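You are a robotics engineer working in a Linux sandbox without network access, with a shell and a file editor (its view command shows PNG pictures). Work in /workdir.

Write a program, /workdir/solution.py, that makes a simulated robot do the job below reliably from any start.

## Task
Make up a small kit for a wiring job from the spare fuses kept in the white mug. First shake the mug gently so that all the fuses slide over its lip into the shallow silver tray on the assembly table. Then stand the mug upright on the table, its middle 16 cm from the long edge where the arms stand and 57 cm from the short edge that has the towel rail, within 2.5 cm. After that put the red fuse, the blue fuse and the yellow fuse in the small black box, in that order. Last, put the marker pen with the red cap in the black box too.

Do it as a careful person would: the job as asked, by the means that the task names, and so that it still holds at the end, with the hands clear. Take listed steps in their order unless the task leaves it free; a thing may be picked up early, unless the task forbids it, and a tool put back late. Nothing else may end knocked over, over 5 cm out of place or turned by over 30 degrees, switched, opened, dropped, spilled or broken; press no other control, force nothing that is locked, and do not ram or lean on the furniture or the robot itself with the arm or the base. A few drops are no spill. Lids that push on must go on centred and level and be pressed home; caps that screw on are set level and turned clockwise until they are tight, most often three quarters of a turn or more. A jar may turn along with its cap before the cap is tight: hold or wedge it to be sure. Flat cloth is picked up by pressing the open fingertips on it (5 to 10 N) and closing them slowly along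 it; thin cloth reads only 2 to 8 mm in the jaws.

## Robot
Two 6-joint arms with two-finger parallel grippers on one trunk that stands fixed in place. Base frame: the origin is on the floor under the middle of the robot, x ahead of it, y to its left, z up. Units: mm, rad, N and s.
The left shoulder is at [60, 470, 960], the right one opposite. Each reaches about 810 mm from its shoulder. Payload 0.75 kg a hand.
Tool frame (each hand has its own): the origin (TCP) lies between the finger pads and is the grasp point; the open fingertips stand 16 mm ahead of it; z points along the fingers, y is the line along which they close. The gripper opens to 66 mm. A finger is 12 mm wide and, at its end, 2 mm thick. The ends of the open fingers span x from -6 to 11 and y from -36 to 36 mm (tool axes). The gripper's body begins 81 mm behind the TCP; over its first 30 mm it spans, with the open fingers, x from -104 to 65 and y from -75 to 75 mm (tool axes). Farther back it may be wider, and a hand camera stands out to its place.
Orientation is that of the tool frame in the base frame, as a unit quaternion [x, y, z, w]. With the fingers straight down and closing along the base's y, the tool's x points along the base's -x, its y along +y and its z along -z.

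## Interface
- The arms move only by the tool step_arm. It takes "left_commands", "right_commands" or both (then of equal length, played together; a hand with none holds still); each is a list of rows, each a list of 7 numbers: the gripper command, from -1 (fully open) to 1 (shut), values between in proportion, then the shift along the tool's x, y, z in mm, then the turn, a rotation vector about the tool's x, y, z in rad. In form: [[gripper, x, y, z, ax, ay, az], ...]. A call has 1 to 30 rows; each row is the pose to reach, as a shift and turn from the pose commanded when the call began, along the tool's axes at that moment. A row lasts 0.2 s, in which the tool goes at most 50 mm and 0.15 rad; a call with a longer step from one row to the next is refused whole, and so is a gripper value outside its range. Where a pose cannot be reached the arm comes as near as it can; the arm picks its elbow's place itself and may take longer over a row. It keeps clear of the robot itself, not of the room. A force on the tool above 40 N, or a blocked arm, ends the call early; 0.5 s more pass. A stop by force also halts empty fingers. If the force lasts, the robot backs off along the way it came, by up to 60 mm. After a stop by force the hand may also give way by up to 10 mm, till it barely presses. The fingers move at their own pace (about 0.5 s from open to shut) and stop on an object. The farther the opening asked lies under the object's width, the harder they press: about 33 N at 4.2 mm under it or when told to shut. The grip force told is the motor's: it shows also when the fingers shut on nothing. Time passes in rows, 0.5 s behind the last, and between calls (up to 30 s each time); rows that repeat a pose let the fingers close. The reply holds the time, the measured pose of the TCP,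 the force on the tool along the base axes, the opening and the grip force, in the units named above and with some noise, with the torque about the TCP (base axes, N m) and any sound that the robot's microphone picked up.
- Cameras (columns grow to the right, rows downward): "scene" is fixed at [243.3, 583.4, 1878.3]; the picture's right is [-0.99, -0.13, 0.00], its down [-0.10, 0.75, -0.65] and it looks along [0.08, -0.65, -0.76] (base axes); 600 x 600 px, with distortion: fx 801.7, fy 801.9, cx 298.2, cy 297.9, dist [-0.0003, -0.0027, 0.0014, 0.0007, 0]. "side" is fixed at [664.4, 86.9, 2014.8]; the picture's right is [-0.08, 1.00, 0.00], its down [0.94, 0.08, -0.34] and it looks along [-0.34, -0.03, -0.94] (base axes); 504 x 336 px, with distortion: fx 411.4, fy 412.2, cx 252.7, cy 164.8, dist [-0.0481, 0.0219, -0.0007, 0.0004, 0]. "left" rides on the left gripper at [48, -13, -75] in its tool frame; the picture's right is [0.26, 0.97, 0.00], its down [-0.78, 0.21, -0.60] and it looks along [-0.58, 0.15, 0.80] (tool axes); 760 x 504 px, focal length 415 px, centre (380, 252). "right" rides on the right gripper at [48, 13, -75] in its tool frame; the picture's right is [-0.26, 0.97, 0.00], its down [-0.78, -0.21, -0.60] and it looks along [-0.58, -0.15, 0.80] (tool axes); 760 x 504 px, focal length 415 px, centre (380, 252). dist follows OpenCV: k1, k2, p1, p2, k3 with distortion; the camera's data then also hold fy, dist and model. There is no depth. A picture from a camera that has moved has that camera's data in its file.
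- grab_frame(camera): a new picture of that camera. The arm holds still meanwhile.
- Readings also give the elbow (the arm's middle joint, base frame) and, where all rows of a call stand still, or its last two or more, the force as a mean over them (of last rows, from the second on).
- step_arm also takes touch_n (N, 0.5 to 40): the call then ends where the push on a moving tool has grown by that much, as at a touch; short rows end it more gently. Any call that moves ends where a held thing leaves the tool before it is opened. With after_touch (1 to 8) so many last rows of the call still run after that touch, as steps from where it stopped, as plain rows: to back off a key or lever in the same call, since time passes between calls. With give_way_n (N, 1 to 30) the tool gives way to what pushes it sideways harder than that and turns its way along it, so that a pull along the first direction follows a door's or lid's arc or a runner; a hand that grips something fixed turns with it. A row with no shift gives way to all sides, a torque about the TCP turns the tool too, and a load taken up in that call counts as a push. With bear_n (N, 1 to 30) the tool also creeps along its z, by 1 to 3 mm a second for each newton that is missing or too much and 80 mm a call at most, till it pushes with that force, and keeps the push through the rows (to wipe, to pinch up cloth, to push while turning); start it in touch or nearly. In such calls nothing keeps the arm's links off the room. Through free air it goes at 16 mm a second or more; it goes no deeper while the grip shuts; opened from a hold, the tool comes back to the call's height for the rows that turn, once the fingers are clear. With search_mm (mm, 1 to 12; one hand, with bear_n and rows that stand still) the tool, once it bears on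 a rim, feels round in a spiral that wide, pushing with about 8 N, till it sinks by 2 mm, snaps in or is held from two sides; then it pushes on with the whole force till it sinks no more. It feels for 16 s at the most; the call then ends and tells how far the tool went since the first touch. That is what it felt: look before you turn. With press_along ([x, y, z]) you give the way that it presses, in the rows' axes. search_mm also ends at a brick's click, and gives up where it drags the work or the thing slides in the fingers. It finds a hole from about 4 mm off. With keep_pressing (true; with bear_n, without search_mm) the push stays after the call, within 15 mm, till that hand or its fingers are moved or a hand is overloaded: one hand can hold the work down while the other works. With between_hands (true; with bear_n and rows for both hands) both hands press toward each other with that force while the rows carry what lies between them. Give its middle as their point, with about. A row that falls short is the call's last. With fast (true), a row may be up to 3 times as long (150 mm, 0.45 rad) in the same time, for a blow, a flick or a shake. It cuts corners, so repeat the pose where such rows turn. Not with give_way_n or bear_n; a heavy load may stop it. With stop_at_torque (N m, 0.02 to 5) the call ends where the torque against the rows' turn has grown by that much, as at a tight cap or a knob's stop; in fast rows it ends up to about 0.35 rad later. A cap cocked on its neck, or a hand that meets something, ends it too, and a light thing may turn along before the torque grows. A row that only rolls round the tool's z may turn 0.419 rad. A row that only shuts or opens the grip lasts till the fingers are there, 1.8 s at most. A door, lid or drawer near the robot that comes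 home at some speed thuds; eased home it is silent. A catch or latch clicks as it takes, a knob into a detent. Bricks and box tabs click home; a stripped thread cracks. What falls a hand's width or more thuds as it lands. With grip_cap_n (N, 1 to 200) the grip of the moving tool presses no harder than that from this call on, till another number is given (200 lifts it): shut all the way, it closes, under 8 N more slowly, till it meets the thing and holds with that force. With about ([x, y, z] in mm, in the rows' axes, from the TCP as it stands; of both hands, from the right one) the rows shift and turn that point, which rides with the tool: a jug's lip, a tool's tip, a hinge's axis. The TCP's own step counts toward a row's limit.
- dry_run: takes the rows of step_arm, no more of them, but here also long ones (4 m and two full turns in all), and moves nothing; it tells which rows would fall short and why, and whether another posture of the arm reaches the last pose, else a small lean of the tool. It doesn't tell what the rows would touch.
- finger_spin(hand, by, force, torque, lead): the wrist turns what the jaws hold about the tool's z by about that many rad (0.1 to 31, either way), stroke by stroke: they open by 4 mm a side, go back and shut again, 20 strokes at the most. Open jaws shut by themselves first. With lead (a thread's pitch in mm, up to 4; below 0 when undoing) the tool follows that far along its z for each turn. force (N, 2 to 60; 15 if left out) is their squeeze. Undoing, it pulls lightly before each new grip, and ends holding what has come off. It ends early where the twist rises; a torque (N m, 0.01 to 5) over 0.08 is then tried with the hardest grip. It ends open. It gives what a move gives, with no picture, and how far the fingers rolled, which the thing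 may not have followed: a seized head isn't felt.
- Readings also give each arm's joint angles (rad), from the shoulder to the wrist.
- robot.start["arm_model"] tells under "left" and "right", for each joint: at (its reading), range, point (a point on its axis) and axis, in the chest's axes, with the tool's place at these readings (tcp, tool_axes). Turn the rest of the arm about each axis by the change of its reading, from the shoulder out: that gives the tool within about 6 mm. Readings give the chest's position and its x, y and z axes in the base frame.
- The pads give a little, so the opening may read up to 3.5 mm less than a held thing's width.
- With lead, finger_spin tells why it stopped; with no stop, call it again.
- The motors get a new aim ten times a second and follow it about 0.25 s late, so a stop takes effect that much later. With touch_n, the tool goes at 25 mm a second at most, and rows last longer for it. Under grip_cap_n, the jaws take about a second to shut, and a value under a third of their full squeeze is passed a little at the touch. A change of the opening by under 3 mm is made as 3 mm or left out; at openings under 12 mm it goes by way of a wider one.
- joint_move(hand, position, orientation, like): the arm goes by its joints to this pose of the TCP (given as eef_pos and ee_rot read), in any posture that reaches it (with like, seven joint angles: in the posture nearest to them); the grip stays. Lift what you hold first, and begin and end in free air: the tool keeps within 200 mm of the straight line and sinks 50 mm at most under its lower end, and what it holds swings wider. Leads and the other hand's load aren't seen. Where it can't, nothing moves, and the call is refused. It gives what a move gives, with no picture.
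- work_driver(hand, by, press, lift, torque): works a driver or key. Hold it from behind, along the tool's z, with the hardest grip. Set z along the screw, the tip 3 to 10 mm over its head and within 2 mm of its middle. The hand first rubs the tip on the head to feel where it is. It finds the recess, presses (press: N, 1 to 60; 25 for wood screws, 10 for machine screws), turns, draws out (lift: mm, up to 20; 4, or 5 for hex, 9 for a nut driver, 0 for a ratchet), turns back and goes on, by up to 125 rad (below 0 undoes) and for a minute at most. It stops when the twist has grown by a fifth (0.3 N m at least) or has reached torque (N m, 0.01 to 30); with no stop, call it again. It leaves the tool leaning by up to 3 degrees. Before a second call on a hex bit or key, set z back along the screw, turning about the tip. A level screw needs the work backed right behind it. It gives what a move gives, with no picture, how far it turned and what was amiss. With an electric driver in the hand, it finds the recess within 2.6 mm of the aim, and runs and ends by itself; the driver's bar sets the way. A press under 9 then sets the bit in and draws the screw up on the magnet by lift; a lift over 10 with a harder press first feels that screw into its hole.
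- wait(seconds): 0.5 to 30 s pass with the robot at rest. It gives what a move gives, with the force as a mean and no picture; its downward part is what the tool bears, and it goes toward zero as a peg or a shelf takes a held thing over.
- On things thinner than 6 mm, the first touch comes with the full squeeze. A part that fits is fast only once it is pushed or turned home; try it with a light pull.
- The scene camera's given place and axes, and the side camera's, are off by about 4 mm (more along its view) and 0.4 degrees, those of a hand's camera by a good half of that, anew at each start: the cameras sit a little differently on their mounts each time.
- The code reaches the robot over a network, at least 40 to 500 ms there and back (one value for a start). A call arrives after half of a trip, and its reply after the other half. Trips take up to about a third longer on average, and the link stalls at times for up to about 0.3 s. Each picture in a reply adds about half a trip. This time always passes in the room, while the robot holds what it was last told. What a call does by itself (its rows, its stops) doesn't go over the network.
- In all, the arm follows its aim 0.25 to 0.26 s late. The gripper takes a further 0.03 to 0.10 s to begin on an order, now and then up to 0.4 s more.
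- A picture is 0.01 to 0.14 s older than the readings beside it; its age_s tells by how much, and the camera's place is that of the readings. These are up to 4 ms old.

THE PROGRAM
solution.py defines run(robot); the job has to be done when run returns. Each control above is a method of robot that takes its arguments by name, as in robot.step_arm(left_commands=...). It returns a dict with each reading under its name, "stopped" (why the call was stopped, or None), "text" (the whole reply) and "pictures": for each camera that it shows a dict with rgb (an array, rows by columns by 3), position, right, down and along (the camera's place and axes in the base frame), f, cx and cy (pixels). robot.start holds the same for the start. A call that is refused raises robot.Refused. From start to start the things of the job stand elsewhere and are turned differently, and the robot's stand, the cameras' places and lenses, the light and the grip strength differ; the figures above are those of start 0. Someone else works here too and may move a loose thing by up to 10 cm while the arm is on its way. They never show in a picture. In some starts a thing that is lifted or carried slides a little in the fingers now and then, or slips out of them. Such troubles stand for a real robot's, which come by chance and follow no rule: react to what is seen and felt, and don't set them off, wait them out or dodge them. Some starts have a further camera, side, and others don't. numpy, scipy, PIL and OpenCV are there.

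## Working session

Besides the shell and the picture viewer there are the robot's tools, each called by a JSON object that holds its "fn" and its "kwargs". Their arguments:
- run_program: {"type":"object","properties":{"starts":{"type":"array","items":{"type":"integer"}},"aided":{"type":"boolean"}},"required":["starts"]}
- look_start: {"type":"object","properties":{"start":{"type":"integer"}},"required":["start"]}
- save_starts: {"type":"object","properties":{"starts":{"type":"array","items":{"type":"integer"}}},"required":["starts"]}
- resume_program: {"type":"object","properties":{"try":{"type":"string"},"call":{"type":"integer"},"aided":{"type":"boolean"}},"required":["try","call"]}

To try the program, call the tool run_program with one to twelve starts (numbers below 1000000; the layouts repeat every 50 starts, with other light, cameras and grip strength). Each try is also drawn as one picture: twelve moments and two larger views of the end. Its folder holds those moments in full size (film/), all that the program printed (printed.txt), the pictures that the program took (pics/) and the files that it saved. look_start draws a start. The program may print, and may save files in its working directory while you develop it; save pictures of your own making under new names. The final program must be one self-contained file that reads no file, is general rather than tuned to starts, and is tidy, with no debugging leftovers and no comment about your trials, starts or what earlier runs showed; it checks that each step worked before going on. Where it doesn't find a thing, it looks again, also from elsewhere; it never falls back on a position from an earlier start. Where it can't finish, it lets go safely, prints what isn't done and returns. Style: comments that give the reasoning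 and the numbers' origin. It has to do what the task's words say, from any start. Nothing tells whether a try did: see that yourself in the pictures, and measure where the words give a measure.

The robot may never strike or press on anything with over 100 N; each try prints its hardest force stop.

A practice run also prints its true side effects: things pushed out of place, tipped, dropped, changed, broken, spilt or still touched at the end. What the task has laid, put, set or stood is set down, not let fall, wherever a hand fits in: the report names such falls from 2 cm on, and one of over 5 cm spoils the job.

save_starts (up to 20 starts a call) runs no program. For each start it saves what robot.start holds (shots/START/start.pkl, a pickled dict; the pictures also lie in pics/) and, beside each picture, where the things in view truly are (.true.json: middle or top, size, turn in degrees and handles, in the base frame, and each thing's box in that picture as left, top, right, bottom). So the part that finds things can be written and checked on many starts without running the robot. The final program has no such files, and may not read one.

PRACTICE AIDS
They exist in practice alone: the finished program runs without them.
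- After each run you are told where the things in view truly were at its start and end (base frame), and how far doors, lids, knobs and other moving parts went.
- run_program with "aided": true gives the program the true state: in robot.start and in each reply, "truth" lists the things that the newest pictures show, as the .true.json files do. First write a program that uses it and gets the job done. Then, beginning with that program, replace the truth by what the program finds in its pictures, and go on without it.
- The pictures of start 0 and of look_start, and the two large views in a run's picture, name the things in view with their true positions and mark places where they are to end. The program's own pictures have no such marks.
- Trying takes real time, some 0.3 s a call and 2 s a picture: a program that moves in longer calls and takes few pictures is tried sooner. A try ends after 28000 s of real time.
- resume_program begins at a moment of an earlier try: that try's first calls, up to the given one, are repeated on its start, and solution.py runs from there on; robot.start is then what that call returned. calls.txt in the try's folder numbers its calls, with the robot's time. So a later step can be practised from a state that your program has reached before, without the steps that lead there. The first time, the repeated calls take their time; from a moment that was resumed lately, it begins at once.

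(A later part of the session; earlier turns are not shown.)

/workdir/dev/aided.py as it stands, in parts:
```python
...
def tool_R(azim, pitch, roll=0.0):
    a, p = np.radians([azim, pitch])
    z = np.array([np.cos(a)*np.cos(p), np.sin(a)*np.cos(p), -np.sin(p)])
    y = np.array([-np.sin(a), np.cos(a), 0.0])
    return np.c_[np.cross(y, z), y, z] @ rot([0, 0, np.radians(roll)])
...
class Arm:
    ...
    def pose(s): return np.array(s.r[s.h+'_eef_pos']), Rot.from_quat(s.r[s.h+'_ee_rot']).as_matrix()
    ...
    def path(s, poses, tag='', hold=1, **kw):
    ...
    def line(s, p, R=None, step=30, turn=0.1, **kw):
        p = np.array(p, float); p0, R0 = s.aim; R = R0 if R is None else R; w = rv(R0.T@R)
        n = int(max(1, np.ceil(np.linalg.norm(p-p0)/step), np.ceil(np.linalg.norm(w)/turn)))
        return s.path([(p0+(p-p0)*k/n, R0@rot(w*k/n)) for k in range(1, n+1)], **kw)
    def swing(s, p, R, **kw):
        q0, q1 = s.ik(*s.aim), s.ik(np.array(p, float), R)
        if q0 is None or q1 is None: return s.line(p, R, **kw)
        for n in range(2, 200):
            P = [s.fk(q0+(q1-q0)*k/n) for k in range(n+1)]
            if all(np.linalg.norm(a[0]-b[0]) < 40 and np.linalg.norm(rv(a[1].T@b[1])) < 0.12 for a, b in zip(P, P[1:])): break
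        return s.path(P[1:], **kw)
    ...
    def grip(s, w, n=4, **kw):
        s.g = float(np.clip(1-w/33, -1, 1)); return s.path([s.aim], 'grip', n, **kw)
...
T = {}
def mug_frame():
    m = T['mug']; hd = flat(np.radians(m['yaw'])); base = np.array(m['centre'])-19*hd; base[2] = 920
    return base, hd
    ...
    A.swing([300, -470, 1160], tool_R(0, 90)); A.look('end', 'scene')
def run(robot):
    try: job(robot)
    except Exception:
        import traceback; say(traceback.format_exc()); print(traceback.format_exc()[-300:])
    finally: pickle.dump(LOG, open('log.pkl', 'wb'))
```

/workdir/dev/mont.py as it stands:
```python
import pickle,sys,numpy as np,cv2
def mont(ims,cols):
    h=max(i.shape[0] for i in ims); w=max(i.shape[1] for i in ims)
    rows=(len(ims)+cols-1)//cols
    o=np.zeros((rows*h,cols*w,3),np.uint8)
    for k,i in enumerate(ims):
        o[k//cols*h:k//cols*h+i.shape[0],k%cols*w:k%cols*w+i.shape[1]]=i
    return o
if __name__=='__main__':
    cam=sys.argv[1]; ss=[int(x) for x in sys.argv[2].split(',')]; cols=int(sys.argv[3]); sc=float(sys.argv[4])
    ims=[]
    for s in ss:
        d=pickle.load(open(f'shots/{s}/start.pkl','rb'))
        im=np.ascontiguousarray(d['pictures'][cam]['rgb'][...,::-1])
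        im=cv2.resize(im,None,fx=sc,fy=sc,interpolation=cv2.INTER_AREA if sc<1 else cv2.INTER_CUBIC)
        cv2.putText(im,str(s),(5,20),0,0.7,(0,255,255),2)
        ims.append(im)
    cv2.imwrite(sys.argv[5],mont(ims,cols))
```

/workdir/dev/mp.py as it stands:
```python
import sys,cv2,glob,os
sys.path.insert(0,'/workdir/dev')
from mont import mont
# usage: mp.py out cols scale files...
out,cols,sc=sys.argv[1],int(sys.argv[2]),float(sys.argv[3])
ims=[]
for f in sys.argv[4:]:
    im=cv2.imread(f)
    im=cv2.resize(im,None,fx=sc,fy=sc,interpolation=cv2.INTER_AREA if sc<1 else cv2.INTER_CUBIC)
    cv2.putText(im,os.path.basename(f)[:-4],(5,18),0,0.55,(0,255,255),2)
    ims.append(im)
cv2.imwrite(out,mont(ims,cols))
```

View /workdir/v/a.png

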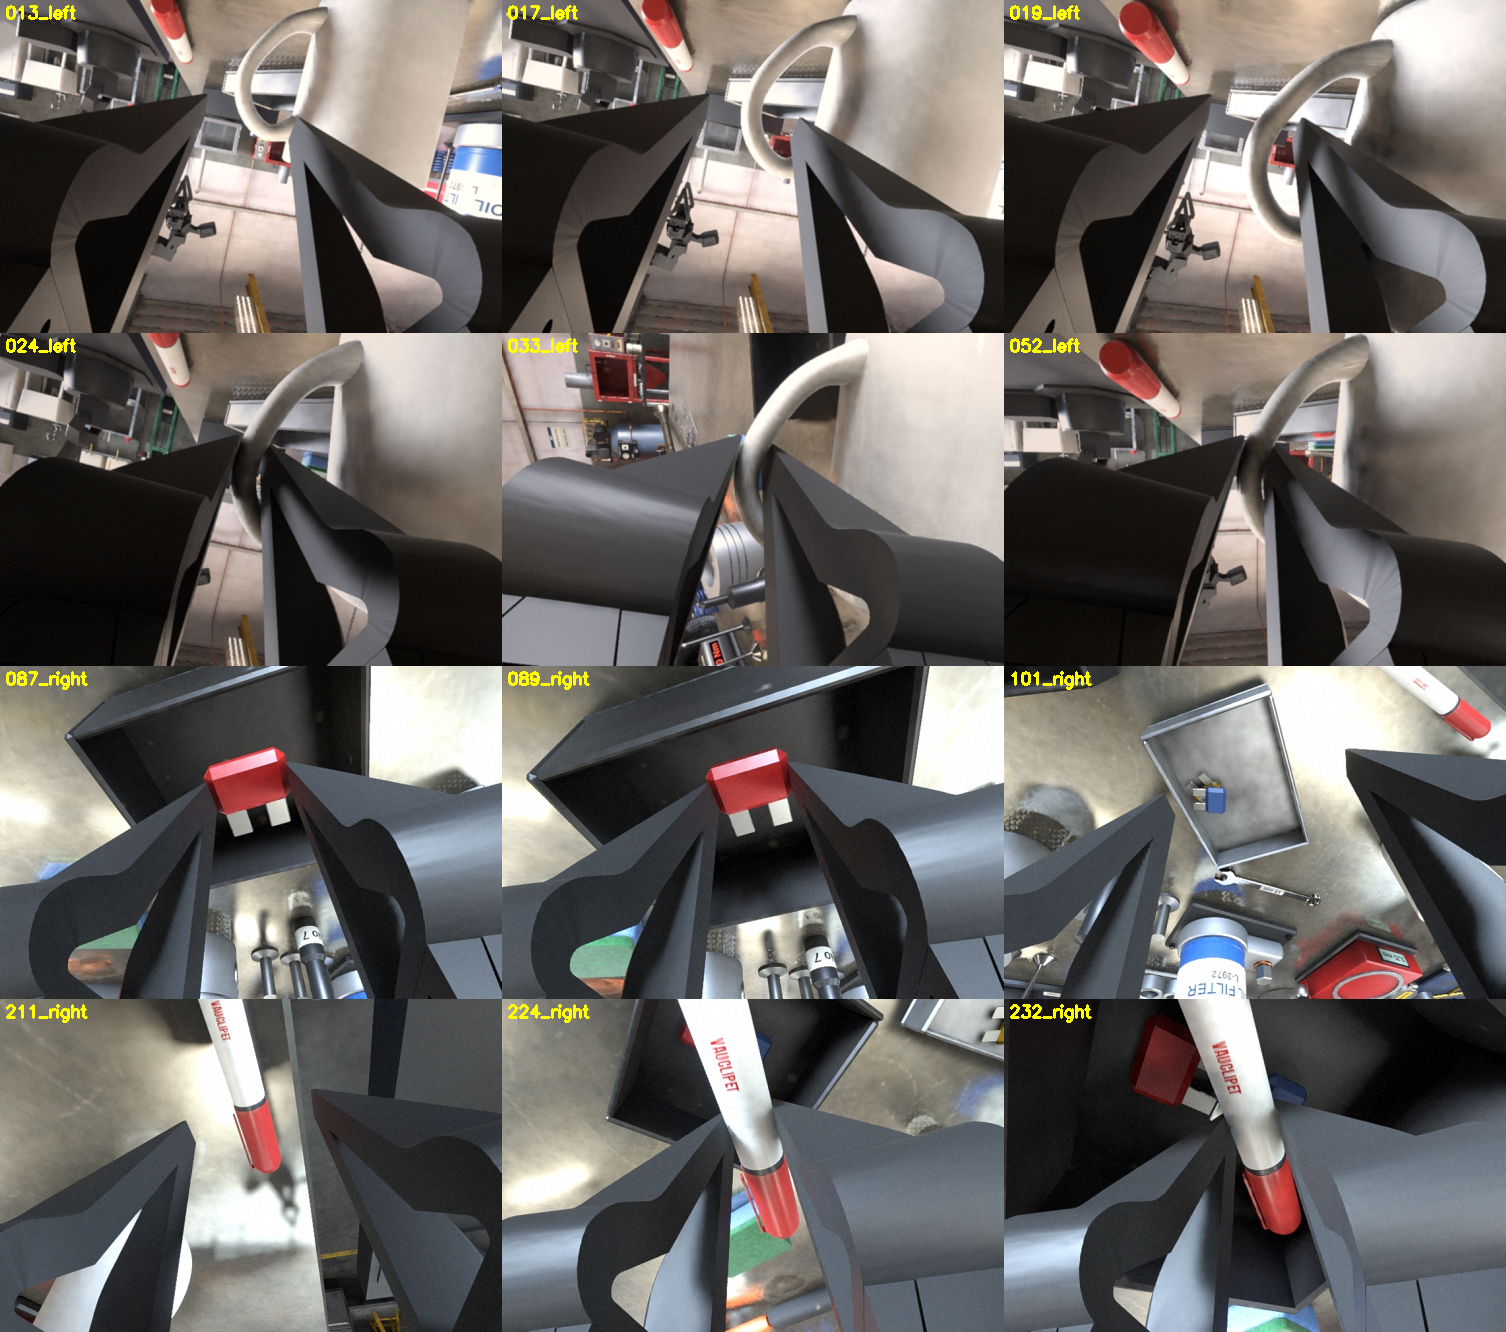

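View /workdir/v/b.png

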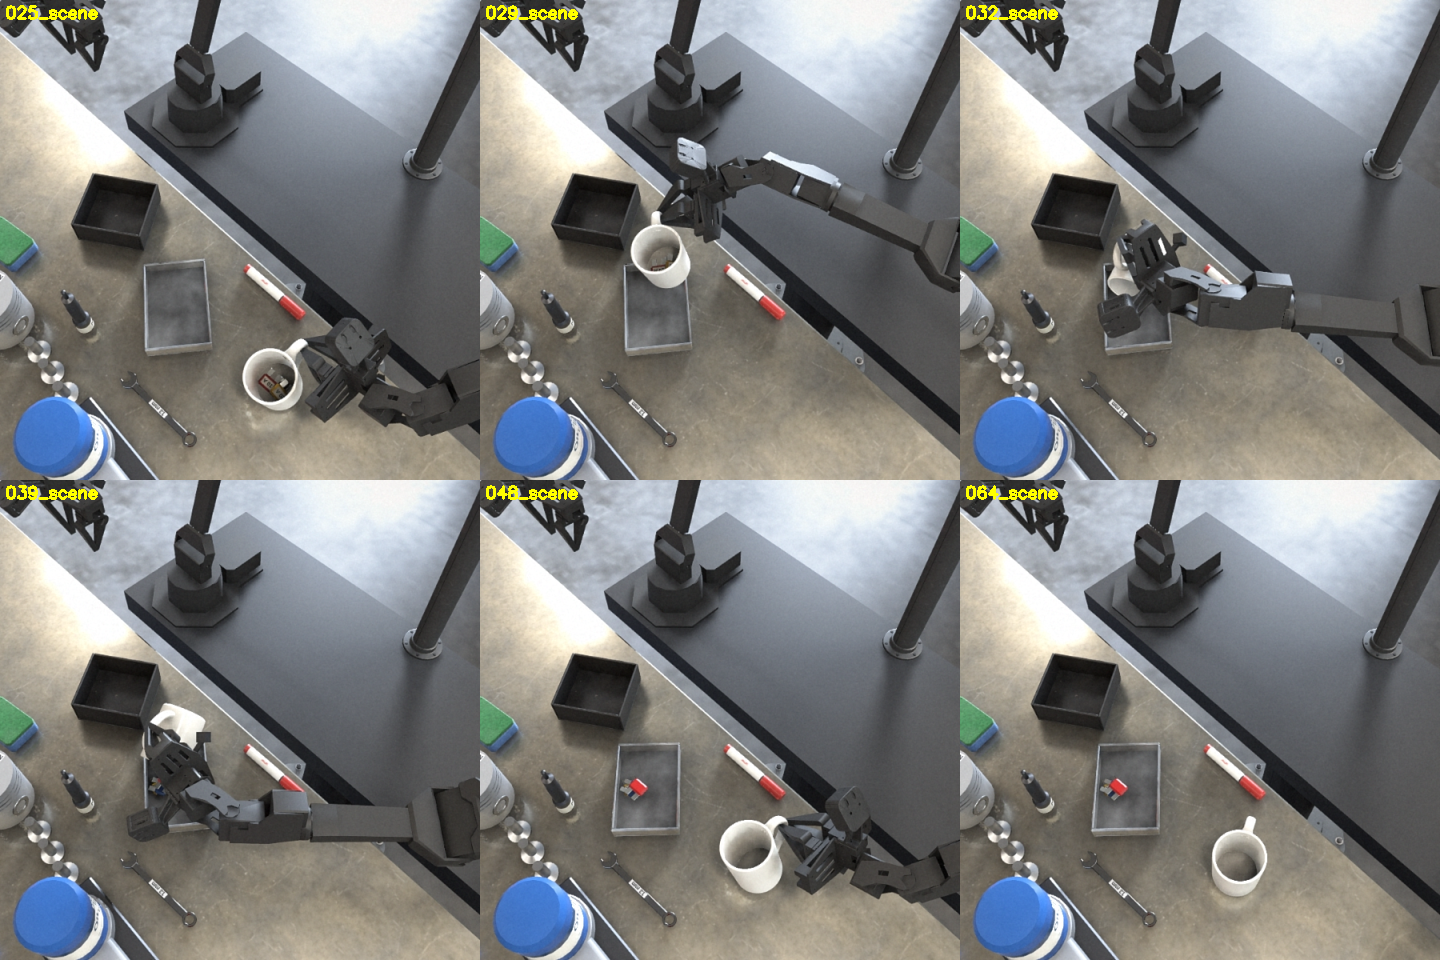

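```bash
cd /workdir && python3 - <<'E'
import numpy as np
np.set_printoptions(precision=1,suppress=True)
C=np.array([48,13,-75.]);r=np.array([-0.26,0.97,0]);d=np.array([-0.78,-0.21,-0.60]);a=np.array([-0.58,-0.15,0.80])
def hit(u,v,y):
    ray=a+r*(u-380)/415+d*(v-252)/415
    return C+ray*(y-C[1])/ray[1]
for p in [(519,126),(520,170),(760,138),(700,504),(553,188),(760,205)]: print(p,hit(*p,33))
for p in [(247,194),(258,228),(0,320),(195,504),(225,260)]: print(p,hit(*p,-33))
E
grep -n "mug_\|untilt\|pour\|touch" runs/009_start3/log.txt | cut -c1-170 | head -40
```

```text
(519, 126) [11.9 33.   7.3]
(520, 170) [ 1. 33.  9.]
(760, 138) [ 32.8  33.  -50.8]
(700, 504) [ -5.3  33.  -56.5]
(553, 188) [  8.4  33.  -12.7]
(760, 205) [ 28.8  33.  -52.2]
(247, 194) [  6.7 -33.   19.2]
(258, 228) [ -1.9 -33.   15.8]
(0, 320) [ 27.9 -33.  -44.9]
(195, 504) [-12.8 -33.  -46.8]
(225, 260) [  3.6 -33.   -4.8]
9:   look mug_far mug [412.0, 130.0, 967.0] -180.0 0 pen [300.0, 9.0, 929.0] 91.0 [([432.0, 118.0, 931.0], -90.0, 0), ([432.0, 143.0, 936.0], -90.0, 20), ([432.0, 145.0, 
11:   look mug_mid mug [412.0, 130.0, 967.0] -180.0 0 pen [300.0, 9.0, 929.0] 91.0 [([432.0, 118.0, 931.0], -90.0, 0), ([432.0, 143.0, 936.0], -90.0, 20), ([432.0, 145.0,
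14:   look mug_near mug [412.0, 130.0, 967.0] -180.0 0 pen [300.0, 9.0, 929.0] 91.0 [([432.0, 118.0, 931.0], -90.0, 0), ([432.0, 143.0, 936.0], -90.0, 20), ([432.0, 145.0
16:   look mug_at mug [412.0, 126.0, 967.0] -175.0 0 pen [300.0, 9.0, 929.0] 91.0 [([433.0, 116.0, 931.0], -85.0, 0), ([431.0, 140.0, 936.0], -85.0, 20), ([431.0, 142.0, 
18:   look mug_gripped mug [408.0, 125.0, 969.0] -175.0 1 pen [300.0, 9.0, 929.0] 91.0 [([428.0, 113.0, 932.0], -86.0, 1), ([426.0, 138.0, 936.0], -86.0, 19), ([426.0, 14
20:   look mug_lifted mug [408.0, 126.0, 985.0] -177.0 14 pen [300.0, 9.0, 929.0] 91.0 [([420.0, 116.0, 944.0], -88.0, 14), ([420.0, 140.0, 950.0], -84.0, 20), ([422.0, 1
21:   look mug_lifted mug [408.0, 126.0, 985.0] -177.0 14 pen [300.0, 9.0, 929.0] 91.0 [([420.0, 116.0, 944.0], -88.0, 14), ([420.0, 140.0, 950.0], -84.0, 20), ([422.0, 1
22:pour [30. 20.]
37:l untilt   t   63.1 at [ 423.  -143.9 1052.1] lag [0. 0. 0.] F [-14.5  12.9  -3.2] w 9.9 32.6 stopped in row 6 (left hand): the force on the tool passed its limit at 4
42:   look mug_over mug [408.0, 123.0, 989.0] -180.0 17 pen [300.0, 9.0, 929.0] 91.0 [([473.0, -104.0, 944.0], -85.0, 180), ([475.0, -116.0, 936.0], -156.0, 180), ([472.0
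43:   look mug_over mug [408.0, 123.0, 989.0] -180.0 17 pen [300.0, 9.0, 929.0] 91.0 [([473.0, -104.0, 944.0], -85.0, 180), ([475.0, -116.0, 936.0], -156.0, 180), ([472.0
45:l touch    t   79.5 at [355.8 127.6 983.5] lag [0. 0. 0.] F [ 1.1  1.9 -3.3] w 9.5 32.8 stopped in row 6 (left hand): the force on the tool changed by as much as was a
46:   look mug_down mug [407.0, 126.0, 973.0] -176.0 10 pen [300.0, 9.0, 929.0] 91.0 [([473.0, -104.0, 944.0], -85.0, 180), ([475.0, -116.0, 936.0], -156.0, 180), ([472.0
48:   look mug_open mug [407.0, 124.0, 967.0] -154.0 0 pen [300.0, 9.0, 929.0] 91.0 [([473.0, -104.0, 944.0], -85.0, 180), ([475.0, -116.0, 936.0], -156.0, 180), ([472.0,
52:   look mug_inside mug [407.0, 124.0, 967.0] -154.0 0 pen [300.0, 9.0, 929.0] 91.0 [([473.0, -104.0, 944.0], -85.0, 180), ([475.0, -116.0, 936.0], -156.0, 180), ([472.
56:   look poured mug [407.0, 124.0, 967.0] -154.0 0 pen [300.0, 9.0, 929.0] 91.0 [([473.0, -104.0, 944.0], -85.0, 180), ([475.0, -116.0, 936.0], -156.0, 180), ([472.0, -
66:r touch    t  112.1 at [ 473.  -103.3  959.9] lag [0. 0. 0.] F [15.5 15.1  5.1] w 45.9 0.0 stopped in row 4 (right hand): the force on the tool changed by as much as w
80:r touch    t  132.6 at [ 374.9 -321.   940.1] lag [0. 0. 0.] F [ 0.8 -0.1 -1.3] w 28.2 13.0 stopped in row 4 (right hand): the force on the tool changed by as much as 
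95:r touch    t  155.8 at [ 475.5 -117.1  945.7] lag [0. 0. 0.] F [21.  16.6 10.6] w 46.2 0.9 stopped in row 6 (right hand): the force on the tool changed by as much as w
109:r touch    t  177.8 at [ 401.9 -303.7  940.7] lag [0. 0. 0.] F [-2.  -0.8 -1.5] w 28.2 12.8 stopped in row 5 (right hand): the force on the tool changed by as much as
124:r touch    t  199.5 at [ 478.  -119.9  964.7] lag [0. 0. 0.] F [4.5 3.4 2.8] w 46.2 0.0 stopped in row 5 (right hand): the force on the tool changed by as much as was
141:r touch    t  223.4 at [ 478.9 -119.6  964.7] lag [0. 0. 0.] F [6.  4.9 4.4] w 46.2 0.1 stopped in row 6 (right hand): the force on the tool changed by as much as was
158:r touch    t  247.6 at [ 479.3 -119.3  964.4] lag [0. 0. 0.] F [2.4 2.  1.7] w 45.9 0.0 stopped in row 4 (right hand): the force on the tool changed by as much as was
175:r touch    t  270.5 at [ 479.9 -119.5  964.6] lag [0. 0. 0.] F [20.9 17.8 10.9] w 45.9 0.0 stopped in row 2 (right hand): the force on the tool changed by as much as 
192:r touch    t  295.7 at [302.9  11.2 936.2] lag [-1.  -0.4 10.2] F [2.  5.1 6.5] w 45.6 0.0  ['stops so far: 1, the hardest at 40 N']
207:r touch    t  322.5 at [ 400.1 -307.1  957.1] lag [0. 0. 0.] F [-9.4 -4.9 -4.2] w 15.6 20.5 stopped in row 17 (right hand): the force on the tool changed by as much a
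```

```bash
cd /workdir && python3 - <<'E'
src=open('dev/aided.py').read()
head=src[:src.index("T = {}\ndef mug_frame")]
open('solution.py','w').write(head+'''
T={}
def run(robot):
    L, Rr = Arm(robot, 'left'), Arm(robot, 'right')
    Rr.swing([380,-300,1160],tool_R(30,90)); L.swing([380,250,1150],tool_R(-90,37))
    Rr.swing([380,-60,1140],tool_R(90,90)); L.line([370,50,1150])
    for w in (66,20):
        Rr.grip(w); robot.grab_frame(camera='left'); print(Rr.pose())
    Rr.line([380,-60,1140],tool_R(0,90)); robot.grab_frame(camera='left'); print(Rr.pose())
    for w in (66,50,40,30,20,10,0):
        Rr.grip(w); robot.grab_frame(camera='right'); print(Rr.r['right_width'])
''')
E
```

```text
(no output)
```

{"fn": "run_program", "kwargs": {"starts": [3], "aided": true}}

```text
start 3: the program ran to its end; ended at 38 s after 24 calls; force stops 0; side effects: none; picture: runs/010_start3/film.png
truly, at the start (base frame, mm): mug middle [412.0, 130.0, 967.0], turned -180.0 degrees; parts tray middle [441.0, -88.0, 935.0], turned -128.0 degrees; assembly table top [682.0, -223.0, 920.0], turned -90.0 degrees; fuse middle [432.0, 118.0, 931.0], turned -90.0 degrees; parts tray middle [397.0, -306.0, 947.0], turned -56.0 degrees; fuse middle [432.0, 143.0, 936.0], turned -90.0 degrees; fuse middle [432.0, 145.0, 943.0], turned -98.0 degrees; marker pen middle [300.0, 9.0, 929.0], turned 91.0 degrees; sponge middle [585.0, -400.0, 936.0]; spanner middle [575.0, 20.0, 923.0], turned -86.0 degrees; fuel injector middle [575.0, -170.0, 995.0], turned -90.0 degrees; radiator cap middle [570.0, 435.0, 935.0], turned -10.0 degrees
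truly, at the end (base frame, mm): mug middle [412.0, 130.0, 967.0], turned -180.0 degrees; parts tray middle [441.0, -88.0, 935.0], turned -128.0 degrees; assembly table top [682.0, -223.0, 920.0], turned -90.0 degrees; fuse middle [432.0, 118.0, 931.0], turned -90.0 degrees; parts tray middle [397.0, -306.0, 947.0], turned -56.0 degrees; fuse middle [432.0, 143.0, 936.0], turned -90.0 degrees; fuse middle [432.0, 145.0, 943.0], turned -98.0 degrees; marker pen middle [300.0, 9.0, 929.0], turned 91.0 degrees; fuel injector middle [575.0, -170.0, 995.0], turned -90.0 degrees; spanner middle [575.0, 20.0, 923.0], turned -86.0 degrees; tappet middle [661.0, -145.0, 947.0], turned -90.0 degrees; tappet middle [657.0, -190.0, 947.0], turned -90.0 degrees; tappet middle [665.0, -100.0, 947.0], turned -90.0 degrees; fitted oil filter middle [700.0, -10.0, 1028.0], turned -90.0 degrees; piston middle [670.0, -280.0, 972.0], turned -70.0 degrees; test port plug middle [700.0, 75.0, 973.0], turned -90.0 degrees
truly, parts that move: cap tester pump handle turns from 0 (shut) to 35 (open) degrees: -0 at the start, -0 to -0 on the way, -0 at the end
(array([ 383.1, -130.3, 1135.3]), array([[-0.3, -0.9, -0. ],
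       [-0.9,  0.3, -0. ],
       [ 0. ,  0. , -1. ]]))
(array([ 383. , -130.4, 1135.8]), array([[-0.3, -0.9, -0. ],
       [-0.9,  0.3, -0. ],
       [ 0. ,  0. , -1. ]]))
(array([ 382.8, -130.4, 1136.5]), array([[-1. ,  0.3, -0. ],
       [ 0.3,  1. , -0. ],
       [ 0. , -0. , -1. ]]))
66.0
49.6
39.8
29.9
19.7
9.9
0.0
```

```bash
cd /workdir && P=runs/010_start3/pics && ls $P/*.png | tr '\n' ' ' && grep -v "^ " runs/010_start3/log.txt | cut -c1-330 | head -5; python3 dev/mp.py v/a.png 2 1 $(ls $P/*_left.png | tail -3) $(ls $P/*_right.png | tail -1)
```

```text
runs/010_start3/pics/000_left.png runs/010_start3/pics/000_right.png runs/010_start3/pics/000_scene.png runs/010_start3/pics/000_side.png runs/010_start3/pics/008_left.png runs/010_start3/pics/010_left.png runs/010_start3/pics/013_left.png runs/010_start3/pics/015_right.png runs/010_start3/pics/018_right.png runs/010_start3/pics/020_right.png runs/010_start3/pics/022_right.png runs/010_start3/pics/025_right.png runs/010_start3/pics/027_right.png runs/010_start3/pics/030_right.png r          t    2.1 at [ 377.8 -300.1 1158.9] lag [-2.2 -0.1 -1.1] F [-13.7  -8.5 -14.2] w 66.0 0.2  
l          t    6.9 at [ 383.1  252.3 1143.7] lag [ 3.1  2.3 -6.3] F [14.4 -3.   6. ] w 66.0 0.0  
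r          t    9.4 at [ 382.8 -131.2 1139.4] lag [  2.8 -71.2  -0.6] F [10.8 10.5  6.6] w 66.0 0.1  
l          t   11.8 at [ 369.7   52.9 1151.6] lag [-0.3  2.9  1.6] F [-11.5  11.3  -8.5] w 66.0 0.1  
r grip     t   13.7 at [ 383.1 -130.3 1135.3] lag [  3.1 -70.3  -4.7] F [7.6 6.5 4.6] w 66.0 0.1  
```

View /workdir/v/a.png

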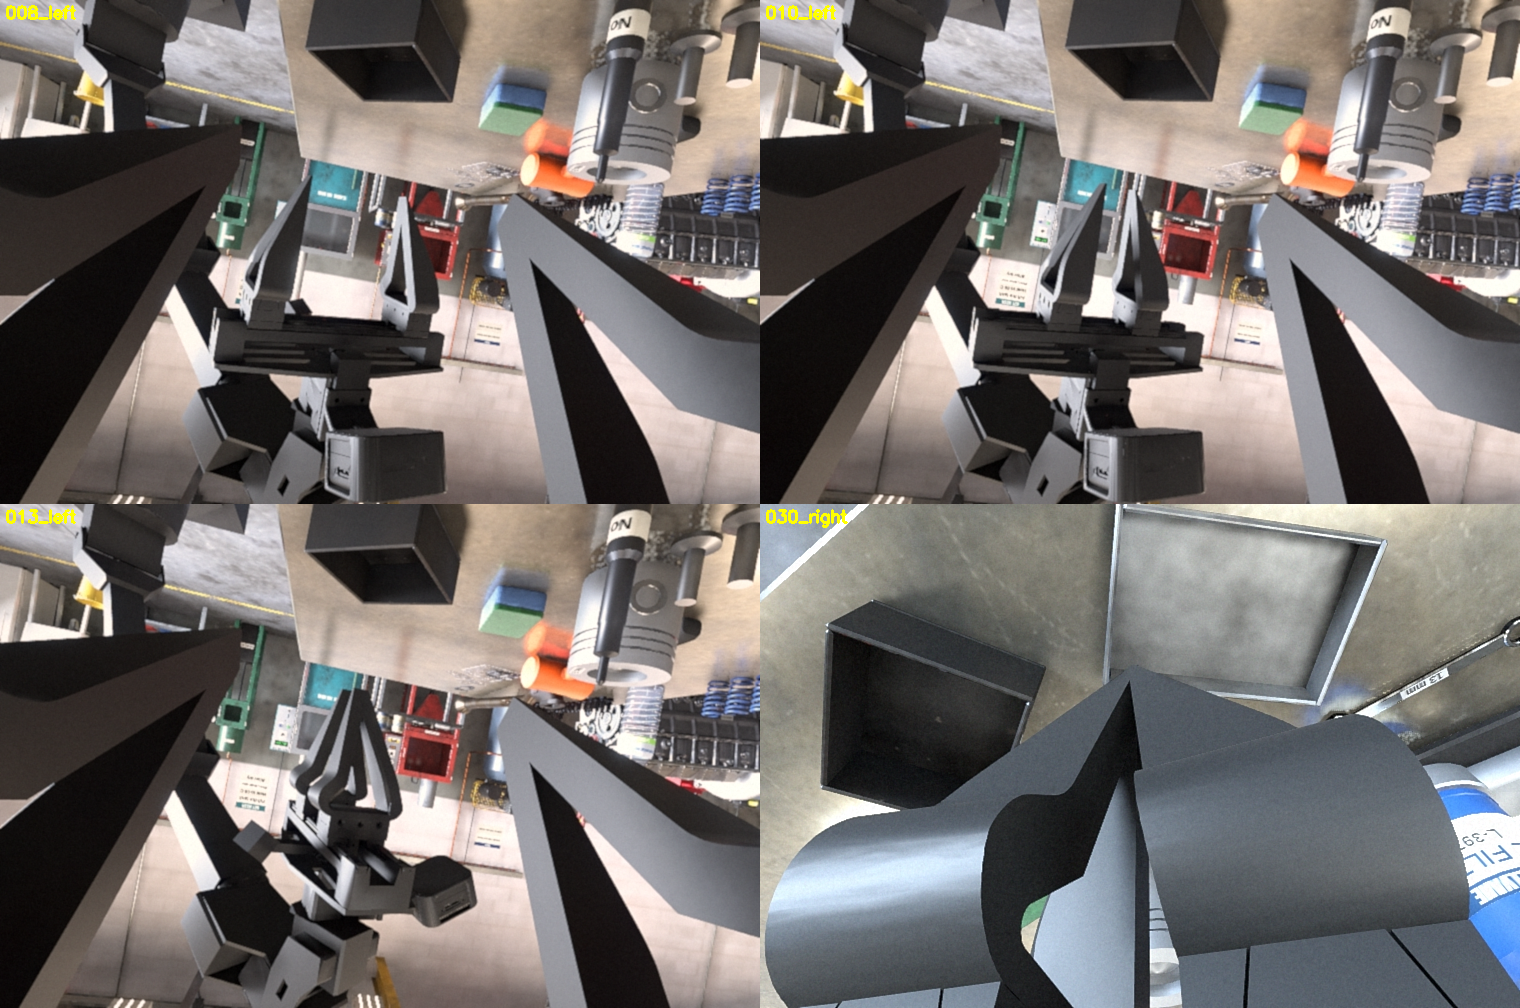

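```bash
cd /workdir && python3 - <<'E'
import cv2,numpy as np
P='runs/010_start3/pics/'
ims=[]
for f in ('008_left','013_left'):
    im=cv2.imread(P+f+'.png')[160:400,210:480]
    im=(255*(im/255.)**0.6).astype(np.uint8)
    im=cv2.resize(im,None,fx=3,fy=3,interpolation=cv2.INTER_CUBIC)
    for x in range(220,480,20): cv2.putText(im,str(x),((x-210)*3-12,12),0,0.35,(0,255,255)); cv2.line(im,((x-210)*3,14),((x-210)*3,22),(0,255,255))
    for y in range(180,400,20): cv2.putText(im,str(y),(0,(y-160)*3+4),0,0.35,(0,255,255))
    ims.append(im)
cv2.imwrite('v/a.png',np.hstack(ims))
E
P=runs/010_start3/pics; python3 dev/mp.py v/b.png 3 0.66 $P/015_right.png $P/018_right.png $P/020_right.png $P/022_right.png $P/025_right.png $P/027_right.png
```

```text
(no output)
```

View /workdir/v/a.png

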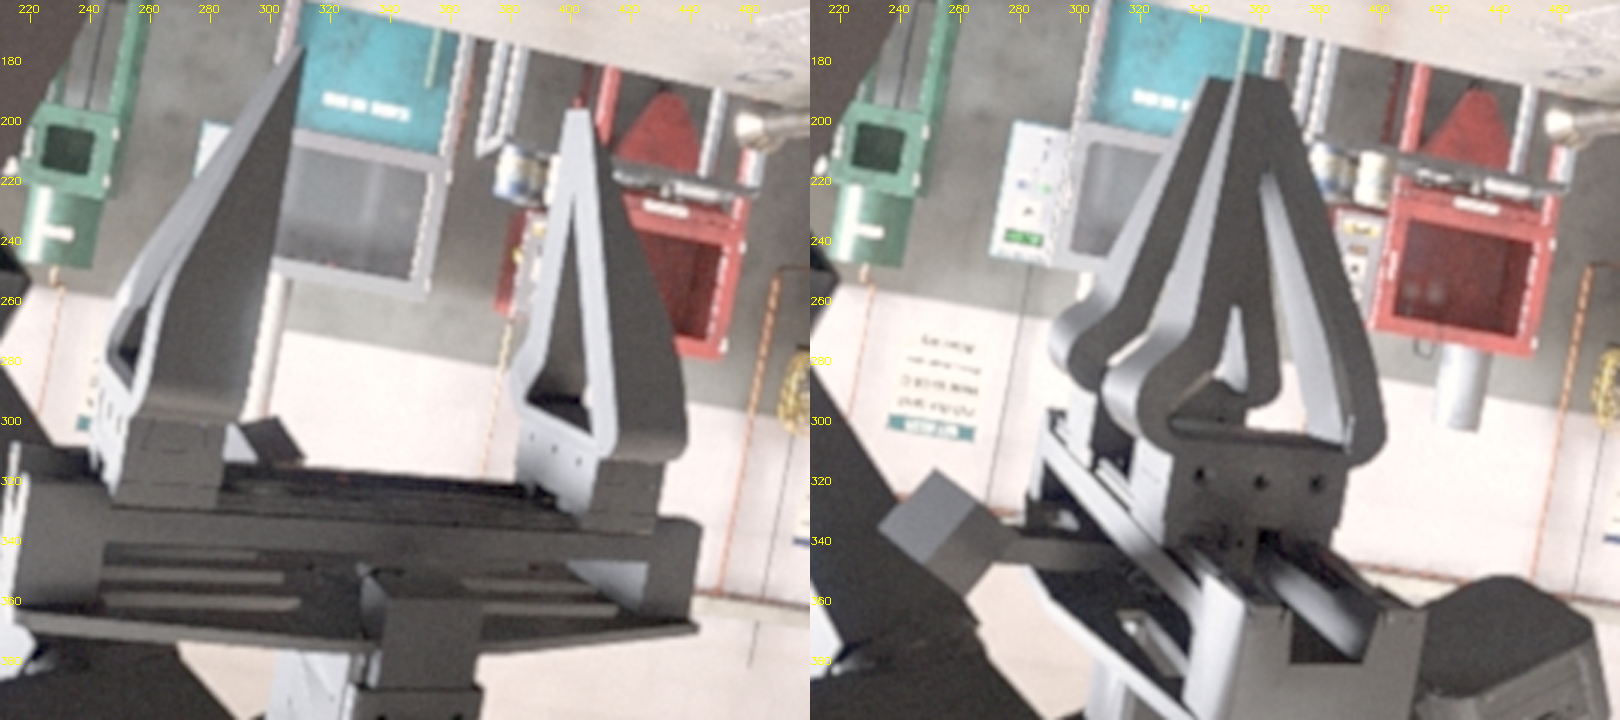

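View /workdir/v/b.png

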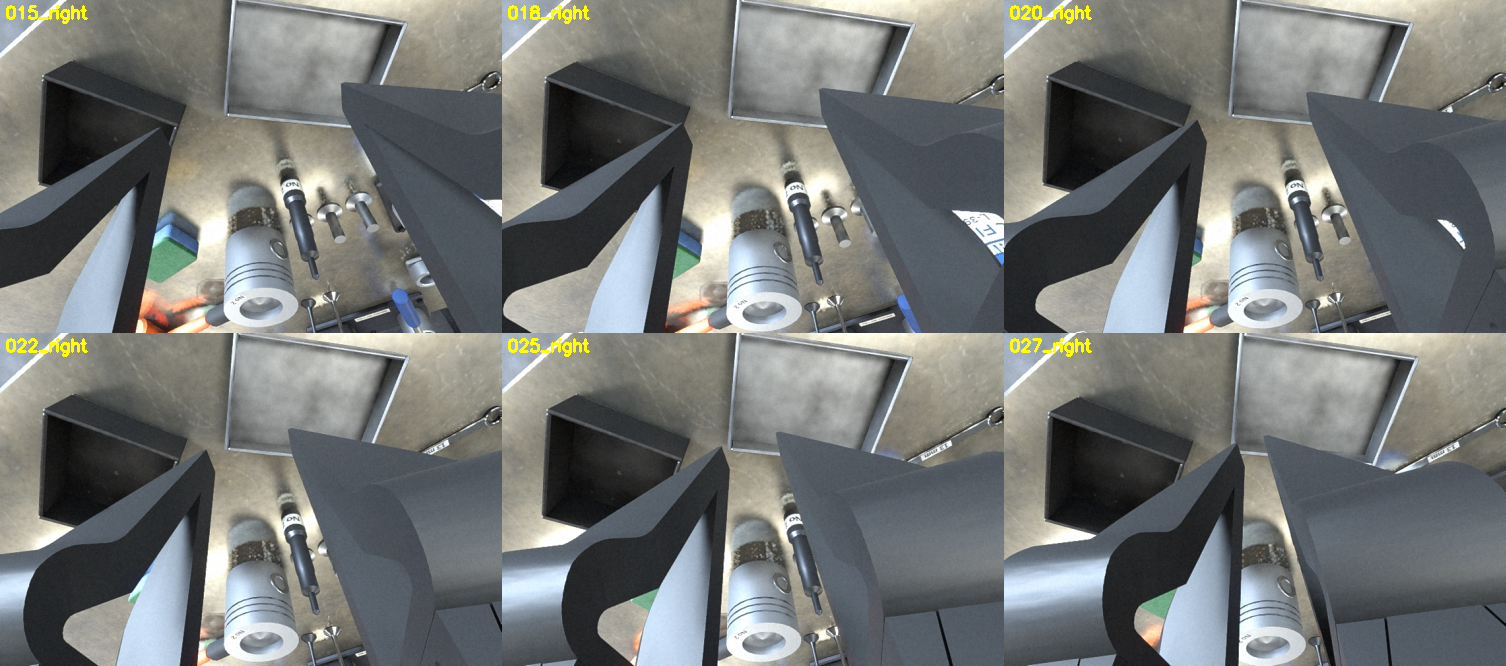

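```bash
cd /workdir && cat > dev/tr.py <<'E'
import json,glob,numpy as np
def truth_of(items):
    T={'fuses':[]}
    for o in items:
        n=o['name'] if o['name']!='parts tray' else ('tray' if o['size'][2]<40 else 'box')
        if n=='fuse': T['fuses'].append(o)
        else: T[n]=o
    return T
def load(s,cam='*'):
    it=[]
    for f in sorted(glob.glob(f'/workdir/shots/{s}/pics/*{cam}.true.json')):
        d=json.load(open(f)); it+=d if isinstance(d,list) else d.get('things',d.get('truth'))
    return truth_of(it)
E
python3 - <<'E'
import sys; sys.path.insert(0,'dev')
from tr import *
import cv2
im=np.full((900,1300,3),255,np.uint8)
def px(p): return (int((p[1]+650)*1.3),int((p[0]+250)*1.3))
D=[];seen={}
for s in range(50):
    T=load(s); top=T['assembly table']['top']; g=np.array([top[0]-412+160,top[1]+923-570])
    for n,o in T.items():
        if n=='fuses' or 'centre' not in o: continue
        c=np.array(o['centre'][:2])-g
        if abs(c[0])>420 or abs(c[1])>700: continue
        sz=np.array(o.get('size',[10,10,10])); a=np.radians(o.get('yaw',0)); R=np.array([[np.cos(a),-np.sin(a)],[np.sin(a),np.cos(a)]])
        col={'tray':(200,0,0),'box':(0,0,0),'marker pen':(0,0,255),'mug':(0,160,0)}.get(n,(150,0,200))
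        cv2.polylines(im,[np.array([px(c+R@(sz[:2]/2*k)) for k in ((1,1),(1,-1),(-1,-1),(-1,1))])],True,col,1)
        if n not in seen: seen[n]=1; cv2.putText(im,f'{n} {sz[2]:.0f}',px(c),0,0.45,(0,100,255),1)
    inj=g+[145,-300]
    D.append([np.linalg.norm(np.array(T[n]['centre'][:2])-inj) for n in('tray','box','marker pen')]+[T['tray']['centre'][0]-g[0]+160,T['box']['centre'][0]-g[0]+160])
cv2.line(im,px((-160,-650)),px((-160,400)),(0,0,0),2)
cv2.imwrite('v/a.png',im)
for c in np.array(D).T: print(np.percentile(c,[0,10,25,50,75,90,100]).round())
E
```

```text
[117. 157. 172. 189. 202. 216. 271.]
[146. 176. 194. 223. 246. 257. 292.]
[249. 268. 276. 287. 306. 325. 355.]
[113. 150. 165. 174. 187. 197. 215.]
[ 60.  71. 108. 134. 150. 165. 185.]
```

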